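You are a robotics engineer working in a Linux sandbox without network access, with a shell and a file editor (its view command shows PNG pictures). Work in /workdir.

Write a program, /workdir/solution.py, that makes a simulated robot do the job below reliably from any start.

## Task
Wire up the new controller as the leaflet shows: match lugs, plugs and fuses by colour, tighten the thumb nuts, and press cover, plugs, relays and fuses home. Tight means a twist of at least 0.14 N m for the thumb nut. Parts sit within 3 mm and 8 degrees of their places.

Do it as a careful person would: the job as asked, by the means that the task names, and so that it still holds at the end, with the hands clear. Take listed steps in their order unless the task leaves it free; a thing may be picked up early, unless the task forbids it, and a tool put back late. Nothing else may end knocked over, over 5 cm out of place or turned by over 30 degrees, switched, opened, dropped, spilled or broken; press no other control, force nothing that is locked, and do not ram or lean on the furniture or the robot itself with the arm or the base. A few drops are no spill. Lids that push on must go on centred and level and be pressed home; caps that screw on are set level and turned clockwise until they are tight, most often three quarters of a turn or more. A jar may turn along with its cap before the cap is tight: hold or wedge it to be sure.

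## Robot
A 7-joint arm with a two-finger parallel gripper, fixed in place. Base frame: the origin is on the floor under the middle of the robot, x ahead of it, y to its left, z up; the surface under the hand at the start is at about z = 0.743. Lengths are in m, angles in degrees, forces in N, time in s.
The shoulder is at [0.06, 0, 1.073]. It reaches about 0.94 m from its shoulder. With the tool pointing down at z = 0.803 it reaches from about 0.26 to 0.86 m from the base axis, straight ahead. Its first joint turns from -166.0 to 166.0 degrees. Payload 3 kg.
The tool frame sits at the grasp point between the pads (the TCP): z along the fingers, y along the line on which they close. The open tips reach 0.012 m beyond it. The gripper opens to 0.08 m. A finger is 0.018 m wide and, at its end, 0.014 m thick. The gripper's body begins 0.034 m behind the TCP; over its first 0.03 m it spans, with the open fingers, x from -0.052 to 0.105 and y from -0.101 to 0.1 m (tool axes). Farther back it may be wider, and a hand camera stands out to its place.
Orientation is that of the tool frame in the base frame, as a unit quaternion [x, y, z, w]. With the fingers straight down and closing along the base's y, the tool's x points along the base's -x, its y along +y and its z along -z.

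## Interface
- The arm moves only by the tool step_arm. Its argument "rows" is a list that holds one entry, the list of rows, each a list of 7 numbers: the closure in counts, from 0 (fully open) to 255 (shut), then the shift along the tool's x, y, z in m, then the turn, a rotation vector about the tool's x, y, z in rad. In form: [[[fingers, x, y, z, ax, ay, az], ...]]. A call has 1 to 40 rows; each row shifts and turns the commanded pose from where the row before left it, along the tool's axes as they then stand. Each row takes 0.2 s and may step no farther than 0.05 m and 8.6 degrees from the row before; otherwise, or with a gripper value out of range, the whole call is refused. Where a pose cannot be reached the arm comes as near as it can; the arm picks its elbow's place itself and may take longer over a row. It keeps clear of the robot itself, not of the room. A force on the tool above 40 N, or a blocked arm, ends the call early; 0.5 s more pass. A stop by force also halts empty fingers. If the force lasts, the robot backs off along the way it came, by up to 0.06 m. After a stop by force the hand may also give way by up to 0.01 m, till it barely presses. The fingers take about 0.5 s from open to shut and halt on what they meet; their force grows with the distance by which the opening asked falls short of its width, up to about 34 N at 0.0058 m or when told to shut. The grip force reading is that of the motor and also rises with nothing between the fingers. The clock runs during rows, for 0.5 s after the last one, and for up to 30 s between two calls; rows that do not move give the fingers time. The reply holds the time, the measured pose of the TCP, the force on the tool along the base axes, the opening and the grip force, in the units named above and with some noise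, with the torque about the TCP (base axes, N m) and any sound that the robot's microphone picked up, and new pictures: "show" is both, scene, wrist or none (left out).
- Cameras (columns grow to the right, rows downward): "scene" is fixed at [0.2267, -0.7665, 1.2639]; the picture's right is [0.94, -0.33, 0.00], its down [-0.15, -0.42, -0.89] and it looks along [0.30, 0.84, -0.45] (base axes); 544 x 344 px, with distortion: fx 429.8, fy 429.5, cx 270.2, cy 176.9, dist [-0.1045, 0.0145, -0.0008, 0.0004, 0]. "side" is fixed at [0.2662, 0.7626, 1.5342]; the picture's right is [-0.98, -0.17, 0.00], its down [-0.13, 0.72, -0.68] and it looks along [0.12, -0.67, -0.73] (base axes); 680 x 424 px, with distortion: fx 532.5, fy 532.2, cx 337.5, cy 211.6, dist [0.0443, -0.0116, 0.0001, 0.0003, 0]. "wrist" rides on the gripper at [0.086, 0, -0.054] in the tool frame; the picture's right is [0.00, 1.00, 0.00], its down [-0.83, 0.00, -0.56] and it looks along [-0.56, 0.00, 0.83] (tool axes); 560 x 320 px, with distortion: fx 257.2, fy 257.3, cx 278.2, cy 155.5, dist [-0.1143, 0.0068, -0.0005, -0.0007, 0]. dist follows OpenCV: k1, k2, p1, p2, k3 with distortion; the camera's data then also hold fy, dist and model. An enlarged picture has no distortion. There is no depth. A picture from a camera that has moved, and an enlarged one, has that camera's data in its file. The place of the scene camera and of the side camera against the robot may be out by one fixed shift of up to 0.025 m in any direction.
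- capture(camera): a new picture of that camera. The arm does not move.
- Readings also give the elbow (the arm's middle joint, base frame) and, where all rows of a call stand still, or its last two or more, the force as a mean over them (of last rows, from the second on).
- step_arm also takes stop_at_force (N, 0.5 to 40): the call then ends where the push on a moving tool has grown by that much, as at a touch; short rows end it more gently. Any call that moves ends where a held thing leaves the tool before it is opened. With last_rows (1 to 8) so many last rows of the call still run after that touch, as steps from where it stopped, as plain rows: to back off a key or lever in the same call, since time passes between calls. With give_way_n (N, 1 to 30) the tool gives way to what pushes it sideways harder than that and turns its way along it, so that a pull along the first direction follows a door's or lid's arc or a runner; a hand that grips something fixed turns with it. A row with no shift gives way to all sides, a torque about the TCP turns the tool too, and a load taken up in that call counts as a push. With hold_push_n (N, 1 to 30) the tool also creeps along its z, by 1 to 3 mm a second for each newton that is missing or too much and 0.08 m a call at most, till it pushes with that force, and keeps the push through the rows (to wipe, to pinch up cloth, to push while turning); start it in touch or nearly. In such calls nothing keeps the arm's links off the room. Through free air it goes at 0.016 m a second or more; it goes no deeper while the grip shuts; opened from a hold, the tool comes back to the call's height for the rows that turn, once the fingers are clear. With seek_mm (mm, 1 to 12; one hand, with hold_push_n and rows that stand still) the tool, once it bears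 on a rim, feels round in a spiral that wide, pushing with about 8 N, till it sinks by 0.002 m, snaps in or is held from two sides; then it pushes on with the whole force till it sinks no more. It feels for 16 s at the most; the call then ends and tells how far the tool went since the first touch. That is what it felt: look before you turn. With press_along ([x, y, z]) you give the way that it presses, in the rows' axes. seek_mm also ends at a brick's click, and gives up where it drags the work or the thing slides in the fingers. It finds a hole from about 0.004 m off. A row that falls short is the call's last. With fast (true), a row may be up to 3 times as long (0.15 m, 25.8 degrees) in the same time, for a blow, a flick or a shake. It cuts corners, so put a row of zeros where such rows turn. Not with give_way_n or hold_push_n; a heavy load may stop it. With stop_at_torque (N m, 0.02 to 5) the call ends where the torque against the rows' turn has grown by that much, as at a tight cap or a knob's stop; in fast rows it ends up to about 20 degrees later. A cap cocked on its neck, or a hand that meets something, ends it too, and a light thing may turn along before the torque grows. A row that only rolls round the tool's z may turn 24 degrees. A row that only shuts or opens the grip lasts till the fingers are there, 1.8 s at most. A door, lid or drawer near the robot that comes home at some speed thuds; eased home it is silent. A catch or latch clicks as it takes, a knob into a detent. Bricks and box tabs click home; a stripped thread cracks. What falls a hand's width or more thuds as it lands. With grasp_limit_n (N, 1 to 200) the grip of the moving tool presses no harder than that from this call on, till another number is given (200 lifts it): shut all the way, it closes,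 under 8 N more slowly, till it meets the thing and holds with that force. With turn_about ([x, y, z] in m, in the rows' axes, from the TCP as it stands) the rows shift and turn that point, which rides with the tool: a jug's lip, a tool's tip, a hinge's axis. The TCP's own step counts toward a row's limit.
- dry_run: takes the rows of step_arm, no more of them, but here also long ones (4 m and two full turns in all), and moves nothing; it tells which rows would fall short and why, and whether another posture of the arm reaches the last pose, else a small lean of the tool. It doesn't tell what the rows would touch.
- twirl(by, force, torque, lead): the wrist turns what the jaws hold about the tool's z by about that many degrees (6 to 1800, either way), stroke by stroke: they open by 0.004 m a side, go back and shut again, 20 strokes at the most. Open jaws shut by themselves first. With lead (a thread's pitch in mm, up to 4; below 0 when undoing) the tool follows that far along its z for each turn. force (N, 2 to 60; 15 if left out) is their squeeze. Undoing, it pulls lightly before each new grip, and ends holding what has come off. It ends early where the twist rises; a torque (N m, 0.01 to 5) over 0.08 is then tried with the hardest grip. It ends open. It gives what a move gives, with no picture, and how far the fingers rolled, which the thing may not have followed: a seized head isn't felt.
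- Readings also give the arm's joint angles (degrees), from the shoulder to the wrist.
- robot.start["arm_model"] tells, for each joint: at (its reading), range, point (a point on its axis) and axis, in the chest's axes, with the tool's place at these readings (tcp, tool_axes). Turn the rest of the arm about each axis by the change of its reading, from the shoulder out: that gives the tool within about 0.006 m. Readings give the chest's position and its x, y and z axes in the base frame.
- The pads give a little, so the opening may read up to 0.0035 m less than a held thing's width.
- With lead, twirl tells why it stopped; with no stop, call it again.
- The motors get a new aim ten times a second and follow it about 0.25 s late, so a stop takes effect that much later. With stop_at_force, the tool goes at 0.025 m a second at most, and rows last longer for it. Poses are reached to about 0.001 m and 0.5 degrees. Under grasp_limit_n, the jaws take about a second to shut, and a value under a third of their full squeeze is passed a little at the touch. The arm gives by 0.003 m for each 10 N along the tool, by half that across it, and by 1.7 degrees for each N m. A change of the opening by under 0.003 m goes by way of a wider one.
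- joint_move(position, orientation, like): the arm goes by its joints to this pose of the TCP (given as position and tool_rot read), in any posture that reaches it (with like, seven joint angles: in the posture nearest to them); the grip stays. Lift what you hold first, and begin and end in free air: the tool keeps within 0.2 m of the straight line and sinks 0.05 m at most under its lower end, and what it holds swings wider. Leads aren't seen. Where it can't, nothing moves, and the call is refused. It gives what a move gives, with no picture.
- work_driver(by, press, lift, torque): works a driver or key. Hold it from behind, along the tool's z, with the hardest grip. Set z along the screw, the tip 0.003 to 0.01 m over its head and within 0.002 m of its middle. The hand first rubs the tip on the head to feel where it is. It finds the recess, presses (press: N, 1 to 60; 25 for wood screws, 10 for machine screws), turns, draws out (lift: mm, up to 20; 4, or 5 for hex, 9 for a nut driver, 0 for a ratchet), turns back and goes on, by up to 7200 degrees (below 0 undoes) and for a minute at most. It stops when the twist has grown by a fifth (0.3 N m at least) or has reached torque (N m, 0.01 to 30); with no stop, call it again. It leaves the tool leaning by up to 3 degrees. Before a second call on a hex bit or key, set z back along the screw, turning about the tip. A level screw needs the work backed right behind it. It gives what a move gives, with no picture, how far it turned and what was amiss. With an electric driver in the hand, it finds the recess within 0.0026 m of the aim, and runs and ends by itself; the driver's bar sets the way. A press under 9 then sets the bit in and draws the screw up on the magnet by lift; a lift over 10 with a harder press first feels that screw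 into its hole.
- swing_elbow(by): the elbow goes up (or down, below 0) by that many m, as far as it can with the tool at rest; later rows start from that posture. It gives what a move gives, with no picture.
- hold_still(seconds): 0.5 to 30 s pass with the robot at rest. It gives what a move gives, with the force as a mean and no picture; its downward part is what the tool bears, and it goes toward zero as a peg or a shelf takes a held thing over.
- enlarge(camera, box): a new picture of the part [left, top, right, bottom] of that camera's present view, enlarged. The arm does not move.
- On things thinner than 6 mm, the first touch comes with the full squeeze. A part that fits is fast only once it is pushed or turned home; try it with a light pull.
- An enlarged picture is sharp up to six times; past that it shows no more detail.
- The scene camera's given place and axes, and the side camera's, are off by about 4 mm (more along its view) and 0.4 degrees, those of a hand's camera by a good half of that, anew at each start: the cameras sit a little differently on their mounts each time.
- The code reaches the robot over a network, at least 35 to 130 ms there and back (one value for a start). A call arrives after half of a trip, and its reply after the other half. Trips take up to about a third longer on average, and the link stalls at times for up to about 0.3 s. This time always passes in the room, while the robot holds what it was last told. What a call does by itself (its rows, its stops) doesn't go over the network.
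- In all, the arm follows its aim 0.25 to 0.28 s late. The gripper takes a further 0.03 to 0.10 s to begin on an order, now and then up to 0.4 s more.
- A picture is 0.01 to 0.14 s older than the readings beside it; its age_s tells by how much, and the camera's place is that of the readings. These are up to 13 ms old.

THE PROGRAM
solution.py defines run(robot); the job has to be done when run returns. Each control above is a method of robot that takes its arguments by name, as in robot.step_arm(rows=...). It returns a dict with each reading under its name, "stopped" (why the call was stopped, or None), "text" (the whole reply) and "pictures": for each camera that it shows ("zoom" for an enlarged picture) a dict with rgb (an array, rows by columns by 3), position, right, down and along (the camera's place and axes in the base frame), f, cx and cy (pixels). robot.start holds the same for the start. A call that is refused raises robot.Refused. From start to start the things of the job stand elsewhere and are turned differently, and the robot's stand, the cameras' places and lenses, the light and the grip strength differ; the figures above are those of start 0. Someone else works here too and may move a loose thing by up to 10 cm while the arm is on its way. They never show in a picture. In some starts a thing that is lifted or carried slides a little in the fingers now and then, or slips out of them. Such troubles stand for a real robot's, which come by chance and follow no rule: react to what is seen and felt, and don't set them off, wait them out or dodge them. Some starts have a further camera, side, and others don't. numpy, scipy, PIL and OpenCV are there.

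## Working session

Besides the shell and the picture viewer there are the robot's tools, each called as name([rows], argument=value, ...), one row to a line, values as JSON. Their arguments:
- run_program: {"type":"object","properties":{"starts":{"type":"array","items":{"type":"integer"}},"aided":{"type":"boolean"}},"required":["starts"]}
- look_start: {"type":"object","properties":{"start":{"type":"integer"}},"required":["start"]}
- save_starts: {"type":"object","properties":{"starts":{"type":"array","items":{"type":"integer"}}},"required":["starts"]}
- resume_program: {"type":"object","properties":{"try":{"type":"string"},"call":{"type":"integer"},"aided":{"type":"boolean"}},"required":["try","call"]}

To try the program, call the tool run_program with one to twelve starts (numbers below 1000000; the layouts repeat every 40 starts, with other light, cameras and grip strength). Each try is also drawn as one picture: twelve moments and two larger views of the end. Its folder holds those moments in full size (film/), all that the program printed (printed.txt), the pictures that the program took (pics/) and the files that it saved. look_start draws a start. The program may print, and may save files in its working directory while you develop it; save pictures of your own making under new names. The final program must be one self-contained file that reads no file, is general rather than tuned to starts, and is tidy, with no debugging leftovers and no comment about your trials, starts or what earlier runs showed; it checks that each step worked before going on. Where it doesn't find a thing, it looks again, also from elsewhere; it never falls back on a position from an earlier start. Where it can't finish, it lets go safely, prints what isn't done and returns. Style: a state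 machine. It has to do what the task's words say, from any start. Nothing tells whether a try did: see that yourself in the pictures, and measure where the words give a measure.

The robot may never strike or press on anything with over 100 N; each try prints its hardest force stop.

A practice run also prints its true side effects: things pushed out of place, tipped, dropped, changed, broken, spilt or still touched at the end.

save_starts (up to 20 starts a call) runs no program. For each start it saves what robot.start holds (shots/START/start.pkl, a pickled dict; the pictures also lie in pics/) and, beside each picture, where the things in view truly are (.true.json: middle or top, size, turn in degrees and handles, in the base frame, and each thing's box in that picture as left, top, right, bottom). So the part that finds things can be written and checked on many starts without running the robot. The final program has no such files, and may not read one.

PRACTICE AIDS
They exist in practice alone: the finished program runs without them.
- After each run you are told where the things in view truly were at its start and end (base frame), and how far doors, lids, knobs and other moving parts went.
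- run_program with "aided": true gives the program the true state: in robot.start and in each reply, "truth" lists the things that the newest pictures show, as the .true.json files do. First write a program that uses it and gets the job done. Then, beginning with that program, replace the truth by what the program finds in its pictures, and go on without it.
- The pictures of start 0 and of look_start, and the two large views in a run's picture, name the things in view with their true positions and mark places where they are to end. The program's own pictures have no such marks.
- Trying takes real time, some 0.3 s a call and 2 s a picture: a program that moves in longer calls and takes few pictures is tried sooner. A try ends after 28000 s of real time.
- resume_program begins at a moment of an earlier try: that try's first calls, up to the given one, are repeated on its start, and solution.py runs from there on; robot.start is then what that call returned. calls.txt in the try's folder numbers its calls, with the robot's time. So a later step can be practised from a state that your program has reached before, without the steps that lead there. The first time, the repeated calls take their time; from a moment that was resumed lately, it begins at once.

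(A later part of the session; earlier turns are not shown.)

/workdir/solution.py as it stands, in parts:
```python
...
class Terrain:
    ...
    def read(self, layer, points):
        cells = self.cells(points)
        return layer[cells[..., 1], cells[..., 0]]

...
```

View /tmp/m.png

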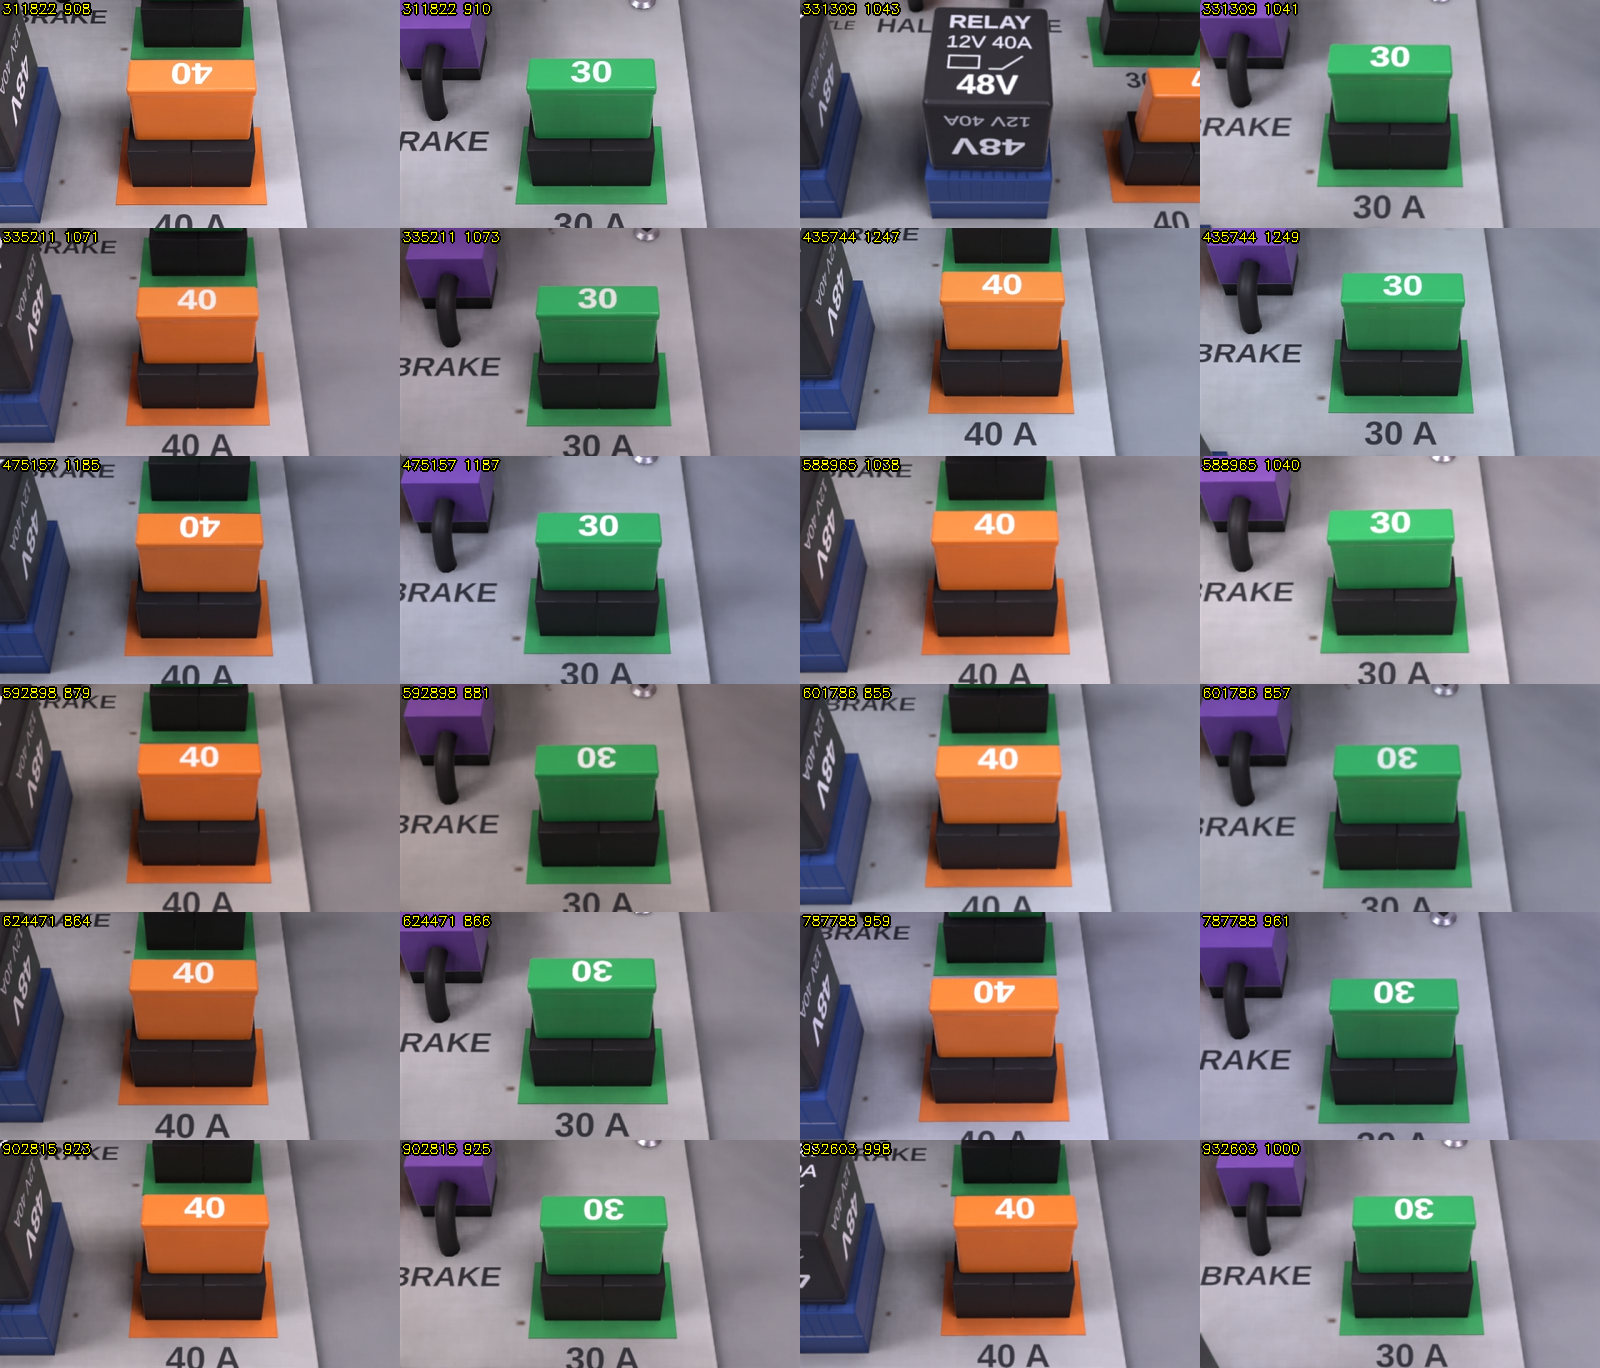

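```bash
cd /workdir && sed -n 1,253p src/60_job.py
```

```text
# --------------------------------------------------------------------------- the job

BENCH_TILES = [(x, y) for x in (-30, 130, 280) for y in (-260, -30, 200, 430)]


class Job:
    """The state machine. Each state is a method that does one step and gives the next state."""

    MOST_SETBACKS = 18
    MOST_SEARCHES = 3
    MOST_MOVES = 5

    def __init__(self, robot):
        self.arm = Arm(robot)
        self.terrain = Terrain()
        self.board_guesses = rough_board_poses(self.arm)
        lugs = [Lug(colour) for colour in STUDS]
        nuts = [Nut(lug, lugs[::-1] if lug is lugs[0] else [lug]) for lug in lugs]
        self.pressed_in = ([Cover()] + [Plug(colour) for colour in PLUG_SOCKETS]
                           + [Relay(n) for n in range(len(RELAY_SOCKETS))] + [Fuse(colour) for colour in FUSE_HOLDERS])
        self.parts = lugs + nuts + self.pressed_in
        self.part = self.pose = self.wide = self.grip = self.goal = self.held = self.failed_state = None
        self.candidates, self.views, self.awkward_spots = iter(()), [], []
        self.aside, self.tries_in_hand = False, 0

    # ---- states

    def find_board(self):
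        for rough, share in self.board_guesses:
            if share > 0.6 and locate_board(self.arm, rough):
                return self.next_part
        print("The board is nowhere to be seen.")
        return self.finish

    def next_part(self):
        """Takes the first part in the leaflet's order that is not in its seat, or may have been knocked loose."""
        for part in self.pressed_in:
            if part.done and any(part.shape.depth(apply(inverse(part.seat), [spot])) < 55 for spot in self.arm.pops):
                part.done, part.is_fast, part.was_put_in = False, False, True
        self.arm.pops.clear()
        part = next((part for part in self.parts if not part.done), None)
        if part is None:
            return self.final_check
        if part.setbacks > self.MOST_SETBACKS or part.times_unseen >= self.MOST_SEARCHES:
            return self.finish
        self.turn_to(part)
        return self.check if part.was_put_in else self.review

    def review(self):
        """Makes sure that the parts which this one covers, or may have pulled along in a setback, are in place."""
        part = self.part
        earlier = [other for other in self.parts if part.setbacks and other.comes_before(part)]
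        if not self.all_home(part.relies_on or earlier[-1:]):
            return self.next_part
        self.turn_to(part)
        return self.clear_seat if self.tries_in_hand > 1 else self.search

    def clear_seat(self):
        """After the part would not go in: looks from two sides whether a loose one stands in its way."""
        seat, self.tries_in_hand = self.part.seat, 0
        for yaw in (0, 70):
            self.arm.travel(self.arm.outlook(seat[:3, 3], yaw, -10, 280))
            neighbour = self.neighbour(seat, self.arm.look(seat[:3, 3], 560), -20, 20)
            if neighbour:
                return self.set_aside(neighbour)
        return self.search

    def search(self):
        """Looks closely at each thing that may be the part, until one is. What lies on top of it is moved first."""
        part = self.part
        for rough, self.wide in self.candidates:
            self.pose, self.views = part.identify(self.arm, self.terrain, rough, self.wide)
            if self.pose is not None:
                rough, part.last_seen, part.times_unseen = self.pose, self.pose[:3, 3], 0
                self.terrain.survey([self.wide, *self.views], part.shape, self.pose)
            if any(part.is_pinned_by(other, rough, self.wide) for other in self.loose_parts()):
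                print(f"{part.name}: it would tangle with the wire on top of it, so it stays")
                part.times_in_the_way += 1
                return self.next_part
            for other in self.movable_parts()[::-1]:
                if part.lies_under(other, rough, self.wide, self.terrain):
                    return self.set_aside(other)
            if self.pose is not None:
                return self.plan
        part.times_unseen += not self.aside
        raise Setback("it is nowhere to be seen")

    def plan(self):
        """Chooses a grip and a goal. A kinked wire is first drawn out straight."""
        part, planner = self.part, Planner(self.arm, self.terrain, self.part)
        if part.misses >= 2 + part.tumbles:
            return self.drag
        route = (part.is_kinked and planner.best_route(self.pose, True)) or planner.best_route(self.pose, self.aside)
        may_be_moved = part.times_moved < self.MOST_MOVES + part.setbacks + min(part.times_on_side, 6)
        if route and (route.goal.is_seat or may_be_moved):
            _, self.grip, self.goal = route
            return self.approach
        self.awkward_spots.append(self.pose[:3, 3])
        neighbour = None if self.aside else self.neighbour(self.pose, self.wide, 3, 35)
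        return self.drag if neighbour is None else self.set_aside(neighbour)

    def drag(self):
        """Where no grip has room: rakes the part towards open ground, or draws it there with the fingertips on it."""
        arm, part, planner = self.arm, self.part, Planner(self.arm, self.terrain, self.part)
        way, part.misses = planner.way_out(self.pose), 0
        stroke, hand = planner.rake(self.pose, way), planner.touch_point(self.pose, way)
        if stroke:
            part.tried_hands.append(stroke[0])
            arm.travel(lifted(stroke[0], 20), opening=1)
            arm.settle(lifted(stroke[0], 14))
            arm.touch(stroke[0], 5)
            arm.touch(shift((stroke[1] - stroke[0])[:3, 3]) @ arm.aim, 12)
        elif hand is not None:
            arm.travel(lifted(hand, 12), opening=1)
            arm.touch(lifted(hand, -6), 4)
            arm.follow(shift(planner.DRAG * way) @ arm.aim, step=3, hold_push_n=7)
        part.last_seen = self.pose[:3, 3] + planner.RAKE * way
        raise Setback("there was no room to grip it")

    def approach(self):
        """Brings the open fingers over the part and looks at it once more."""
        arm, part = self.arm, self.part
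        arm.unwind(self.pose[:3, 3])
        arm.travel(lifted(self.grip.hand, 50), opening=self.grip.opening)
        view = arm.look(part.middle(self.pose), part.field)
        if view.sees(apply(self.pose, part.blob.points)).mean() < 0.5:
            return self.pick_up
        pose, quality = fit(part.shape, self.pose, [view], (1.5, 1.5, 1, 2, 2, 3), FAR_REACHES)
        if quality < 0.45:
            raise Setback("it is no longer where it was seen")
        self.views.append(view)
        pose, _ = fit(part.shape, pose, self.views, part.slack, (1.4, 0.9, 0.6, 0.45))
        (distance, angle), moved, self.pose = gap(pose, self.pose), (pose - self.pose)[:3, 3], pose
        if (distance > 3 or angle > 6) and len(self.views) < 5:
            return self.plan
        self.grip = self.grip._replace(hand=shift(moved) @ self.grip.hand)
        return self.pick_up

    def pick_up(self):
        arm, part, grip = self.arm, self.part, self.grip
        part.tried_hands.append(grip.hand)
        part.misses += not part.is_engaged(self.pose)
        if not any(self.reach_down(grip.hand @ shift(0, nudge, 0)) for nudge in (0, 1.6, -1.6)):
            self.awkward_spots.append(self.pose[:3, 3])
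            raise Setback("the fingers meet something beside it")
        arm.grasp()
        self.held, self.tries_in_hand = inverse(arm.pose) @ grip.hand @ grip.held, 0
        self.held[1, 3] = grip.held[1, 3]
        self.check_width()
        if self.goal.is_seat and part.is_engaged(self.pose):
            self.held = min((self.held @ twin for twin in part.symmetries),
                            key=lambda held: gap(arm.pose @ held, part.seat)[1])
            return self.put_in
        if part.tumbles and part.misses > 1 and all(gap(nest, self.pose)[0] > 6 for nest in part.nests):
            self.work_loose()
        way = part.way_from_under(self.loose_parts(), self.pose, self.wide, self.terrain)
        if way is not None:
            arm.touch(shift(28 * way + 2 * Z) @ arm.aim, 5, step=5)
        arm.move(lifted(arm.aim, 10), lifted(arm.aim, np.clip(part.carrying_height - arm.aim[2, 3], 15, 30)), step=12)
        self.check_width()
        part.misses = 0
        return self.carry

    def carry(self):
        arm, part, goal = self.arm, self.part, self.goal
        over = lifted(part.entry(goal.pose), 8 + part.way_in[0]) if goal.is_seat else lifted(goal.pose, 22)
        height = max(part.carrying_height, 75 * self.aside)
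        for spot in part.waypoints(arm.pose[:3, 3]) if goal.is_seat else []:
            arm.travel(placed(arm.aim, (*spot, height)), height=height, step=20)
        arm.travel(self.hand_for(over), height=height, step=20, **part.caution)
        self.check_width()
        self.held = part.pose_in_hand(arm, self.held)
        if goal.is_seat and not self.has_room(goal.pose @ inverse(self.held)):
            print(f"{part.name}: it has slid in the fingers")
            part.setbacks += 1
            return self.put_back
        return self.put_in if goal.is_seat else self.set_down

    def put_back(self):
        self.goal = Goal(0.0, self.part.refuge(self.terrain, self.grip.hand @ self.grip.held), None, False)
        return self.carry

    def put_in(self):
        self.part.was_put_in, self.part.is_fast = True, False
        self.part.last_seen = self.part.lost_at = self.part.seat[:3, 3]
        self.part.install(self.arm, self.held)
        self.held = None
        self.arm.pops.clear()
        return self.check

    def set_down(self):
        self.part.ease(self.arm, self.held)
        hand = self.hand_for(self.goal.pose)
        self.arm.settle(lifted(hand, 14))
        self.arm.touch(lifted(hand, -1), 4)
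        self.held, self.part.last_seen = None, self.goal.pose[:3, 3]
        self.part.times_moved += 1
        self.part.was_put_in = self.part.is_near_seat(self.part.last_seen)
        self.arm.let_go(8)
        return self.next_part

    def check(self):
        """Looks whether the part sits in its seat. If it is only near that, it is taken again from there."""
        part = self.part
        part.was_put_in = False
        if self.looks_home():
            part.done = True
            return self.next_part
        if self.pose is None:
            raise Setback("it is not seen at its seat")
        print(f"{part.name}: it is not home yet")
        part.setbacks += 1
        part.last_seen, part.was_put_in = self.pose[:3, 3], part.is_engaged(self.pose)
        self.terrain.survey(self.views, part.shape, self.pose)
        return self.plan if part.setbacks <= self.MOST_SETBACKS else self.finish

    def recover(self):
        """After a setback: tries the seat once more, then puts the part back, then lets go of it where it is."""
        arm, part = self.arm, self.part
        if part is None:
            return self.find_board
        part.setbacks += 1
        part.done &= part.setbacks <= self.MOST_SETBACKS
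        if self.failed_state == self.recover:
            return self.next_part
        if self.failed_state == self.approach:
            part.tried_hands.append(self.grip.hand)
        if self.held is not None:
            self.tries_in_hand += 1
            if self.holds_part() and self.failed_state == self.put_in:
                arm.move(shift(part.way_in) @ arm.pose, step=5)
                return self.put_back if self.tries_in_hand > 1 else self.carry
            if self.holds_part() and isinstance(part, Wired):
                arm.move(shift(30 * unit((OUTLET - arm.pose[:3, 3]) * (1, 1, 0))) @ arm.pose, step=10)
            part.last_seen = part.lost_at = arm.pose[:3, 3]
            self.held = None
        part.was_put_in |= self.failed_state != self.check and part.is_near_seat(part.last_seen)
        self.let_go_safely()
        arm.unwind(arm.pose[:3, 3])
        return self.next_part

    def final_check(self):
        return self.finish if self.all_home(self.pressed_in[::-1]) else self.next_part

    def finish(self):
        with contextlib.suppress(Setback, self.arm.robot.Refused):
            if self.part:
                self.let_go_safely()
                self.arm.travel(hand_pose((80, 0, 220), 0))
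        left = [part.name for part in self.parts if not part.done]
        print("Not done: " + ", ".join(left) + "." if left else "The controller is wired up.")
        return None
```

```bash
cd /workdir && grep -n "is_fast" solution.py; grep -n "def install" -A42 solution.py | sed -n 1,75p; echo ---; sed -n 1,40p solution.py; echo ---; grep -n -i -E "open\(|pickle|imwrite|imread|truth|debug|TODO|start [0-9]|runs/|trial|np\.save|np\.load" solution.py; grep -n "print(" solution.py; python -m pyflakes solution.py 2>&1 | head; cmp solution.py runs/055_start902815/solution.py && echo same
```

```text
1529:        self.done = self.was_put_in = self.is_fast = self.is_kinked = False
1708:            self.is_fast = (arm.has_snapped or self.still_to_go(arm.pose @ held) < 3) and arm.is_held_back(outward)
1709:            if self.is_fast:
1725:        return self.is_fast and self.is_engaged(pose) and self.still_to_go(pose) < 2.2 and gap(pose, self.seat)[1] < 5
2024:                self.is_fast = True
2192:                part.done, part.is_fast, part.was_put_in = False, False, True
2337:        self.part.was_put_in, self.part.is_fast = True, False
1699:    def install(self, arm, held):
1700-        """Presses the part into its seat until it holds against a light pull."""
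1701-        outward, arm.has_snapped = unit(self.way_in), False
1702-        for force in (25, 28, 30):
1703-            if force < 30 and self.is_engaged(arm.pose @ held):
1704-                arm.press(-outward, force)
1705-            else:
1706-                arm.settle(self.entry(self.seat) @ inverse(held))
1707-                arm.seek(-outward, force)
1708-            self.is_fast = (arm.has_snapped or self.still_to_go(arm.pose @ held) < 3) and arm.is_held_back(outward)
1709-            if self.is_fast:
1710-                return arm.let_go(6)
1711-        raise Setback("it does not go in")
1712-
1713-    def look_at_seat(self, arm, yaw=0):
1714-        """The part's pose if it is seen at its seat, else None, and the view."""
1715-        point = self.middle(self.seat)
1716-        arm.travel(arm.outlook(point, yaw, -10, 150))
1717-        view = arm.look(point, self.field)
1718-        poses = [shift(short * unit(self.way_in) + aside * Y) @ self.seat
1719-                 for aside in self.side_play for short in np.arange(-2, 12, 0.5)]
1720-        pose, quality = fit(self.shape, likeliest(self.shape, poses, view), [view],
1721-                            (*(0.3 + np.abs(unit(self.way_in))), 1, 1, 1), (1.0, 0.7, 0.5, 0.45))
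1722-        return pose if quality > 0.45 else None, view
1723-
1724-    def is_home(self, pose):
1725-        return self.is_fast and self.is_engaged(pose) and self.still_to_go(pose) < 2.2 and gap(pose, self.seat)[1] < 5
1726-
1727-
1728-class Wired(Part):
1729-    """A part on one of the controller's wires."""
1730-
1731-    reach = 190.0
1732-    caution = {"stop_at_force": 10}
1733-
1734-    def likely_spots(self):
1735-        return ([] if self.last_seen is None else [(0.6 * self.last_seen + 0.4 * OUTLET)[:2]]) + self.haunts
1736-
1737-    def can_be_at(self, points):
1738-        return (points[..., 0] > -12) & (points[..., 0] < 335) & (np.linalg.norm(points - OUTLET, axis=-1) < 320)
1739-
1740-    def identify(self, arm, terrain, rough, wide):
1741-        pose, views = super().identify(arm, terrain, rough, wide)
--
1905:    def install(self, arm, held):
1906-        """Lowers the ring over the stud."""
1907-        self.coil, self.wire, self.is_kinked = 0.0, np.empty((0, 3)), False
1908-        arm.settle(self.entry(self.seat) @ inverse(held))
1909-        for _ in range(2):
1910-            if arm.width < self.thickness - 3.6:
1911-                raise Setback("it has slipped out of the fingers")
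1912-            arm.seek(-Z, 5)
1913-            if apply(arm.pose @ held, RING)[2] < RING_SEAT + 5:
1914-                return arm.let_go(8, X)
1915-        raise Setback("the ring does not go over the stud")
1916-
1917-    def view_of_stud(self, arm, yaw):
1918-        point = apply(self.stud, (20, 0, 4))
1919-        arm.travel(arm.outlook(point, yaw, 12, 160), height=70)
1920-        return arm.look(point, 145)
1921-
1922-    def look_at_seat(self, arm, yaw=0):
1923-        view = self.view_of_stud(arm, yaw)
1924-        return self.pose_near_stud(view), view
1925-
1926-    def pose_near_stud(self, view):
1927-        """The lug's pose if the view shows it loosely on its stud or beside that."""
1928-        guesses = [likeliest(LUG, [self.on_stud(*way) for way in grid(range(-50, 51), range(0, 11, 2), [roll])], view)
1929-                   for roll in range(-45, 46, 15)]
1930-        found = best_fit(fit(LUG, guess, [view], (1, 1, 1.5, 8, 8, 3), pivot=self.stud) for guess in guesses)
1931-        if found[1] < 0.6:
1932-            shifts = np.array([shift(step) for step in grid(range(-20, 31), range(-22, 23), [0])])
1933-            guesses = [likeliest(LUG, shifts @ self.on_stud(yaw, 2), view) for yaw in range(-40, 41, 5)]
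1934-            found = best_fit([found, *(fit(LUG, guess, [view], (2, 2, 1, 8, 8, 4)) for guess in guesses)])
1935-        return found[0] if found[1] > 0.55 else None
---
"""Wires up the controller: lugs, thumb nuts, cover, plugs, relays and fuses.

Lengths are in millimetres and angles in degrees; metres appear only where the
robot is called. Poses are 4 x 4 matrices. The board frame has its origin on the
board under the middle stud, x towards the controller and y towards the red stud.
"""
import collections
import contextlib
import itertools
import re

import cv2
import numpy as np
from scipy.ndimage import percentile_filter
from scipy.spatial import ConvexHull
from scipy.spatial.transform import Rotation


# --------------------------------------------------------------------------- poses

X, Y, Z = np.eye(3)


def unit(v):
    v = np.asarray(v, float)
    return v / (np.linalg.norm(v, axis=-1, keepdims=True) + 1e-12)


def norm(v):
    return float(np.linalg.norm(v))


def shift(*offset):
    pose = np.eye(4)
    pose[:3, 3] = np.ravel(offset)
    return pose


def turn(axis, degrees):
    pose = np.eye(4)
---
726:    for spot in spots[terrain.is_open(spots) & part.can_be_at(spots)][:20]:
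737:        if terrain.is_open(apply(pose, middle)) and all(norm((pose - other)[:2, 3]) > 10 for other, _ in kept):
1227:    def is_open(self, points):
2185:        print("The board is nowhere to be seen.")
2230:                print(f"{part.name}: it would tangle with the wire on top of it, so it stays")
2327:            print(f"{part.name}: it has slid in the fingers")
2364:        print(f"{part.name}: it is not home yet")
2404:        print("Not done: " + ", ".join(left) + "." if left else "The controller is wired up.")
2418:        print(f"{self.part.name}: the {other.name} is in the way")
2544:            print(f"{job.part.name if job.part else 'board'}: {trouble}")
python3.13: No module named pyflakes
same
```

```bash
cd /workdir && cat runs/054_start*/printed.txt <(echo) >/dev/null; for f in runs/05[45]_start*/printed.txt; do cat $f; echo; done | grep -v '^$' | sed -E 's/^[^:]*: //; s/stopped in row [0-9]+: //; s/;.*//' | sort | uniq -c | sort -rn; python -c "import ast;ast.parse(open('solution.py').read());print('ok')"
```

```text
     24 The controller is wired up.
      9 the held thing left the tool
      8 the fingers meet something beside it
      7 it is not home yet
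      7 it is no longer where it was seen
      6 the red lug is in the way
      4 there was no room to grip it
      4 the force on the tool changed by as much as was asked
      4 the fingers do not hold it as planned
      4 it does not go in
      2 the arm fell short of its goal
      1 the force on the tool passed its limit at 40 N (the readings are from after the stop)
      1 it would tangle with the wire on top of it, so it stays
      1 it is not seen at its seat
      1 it has slid in the fingers
ok
```

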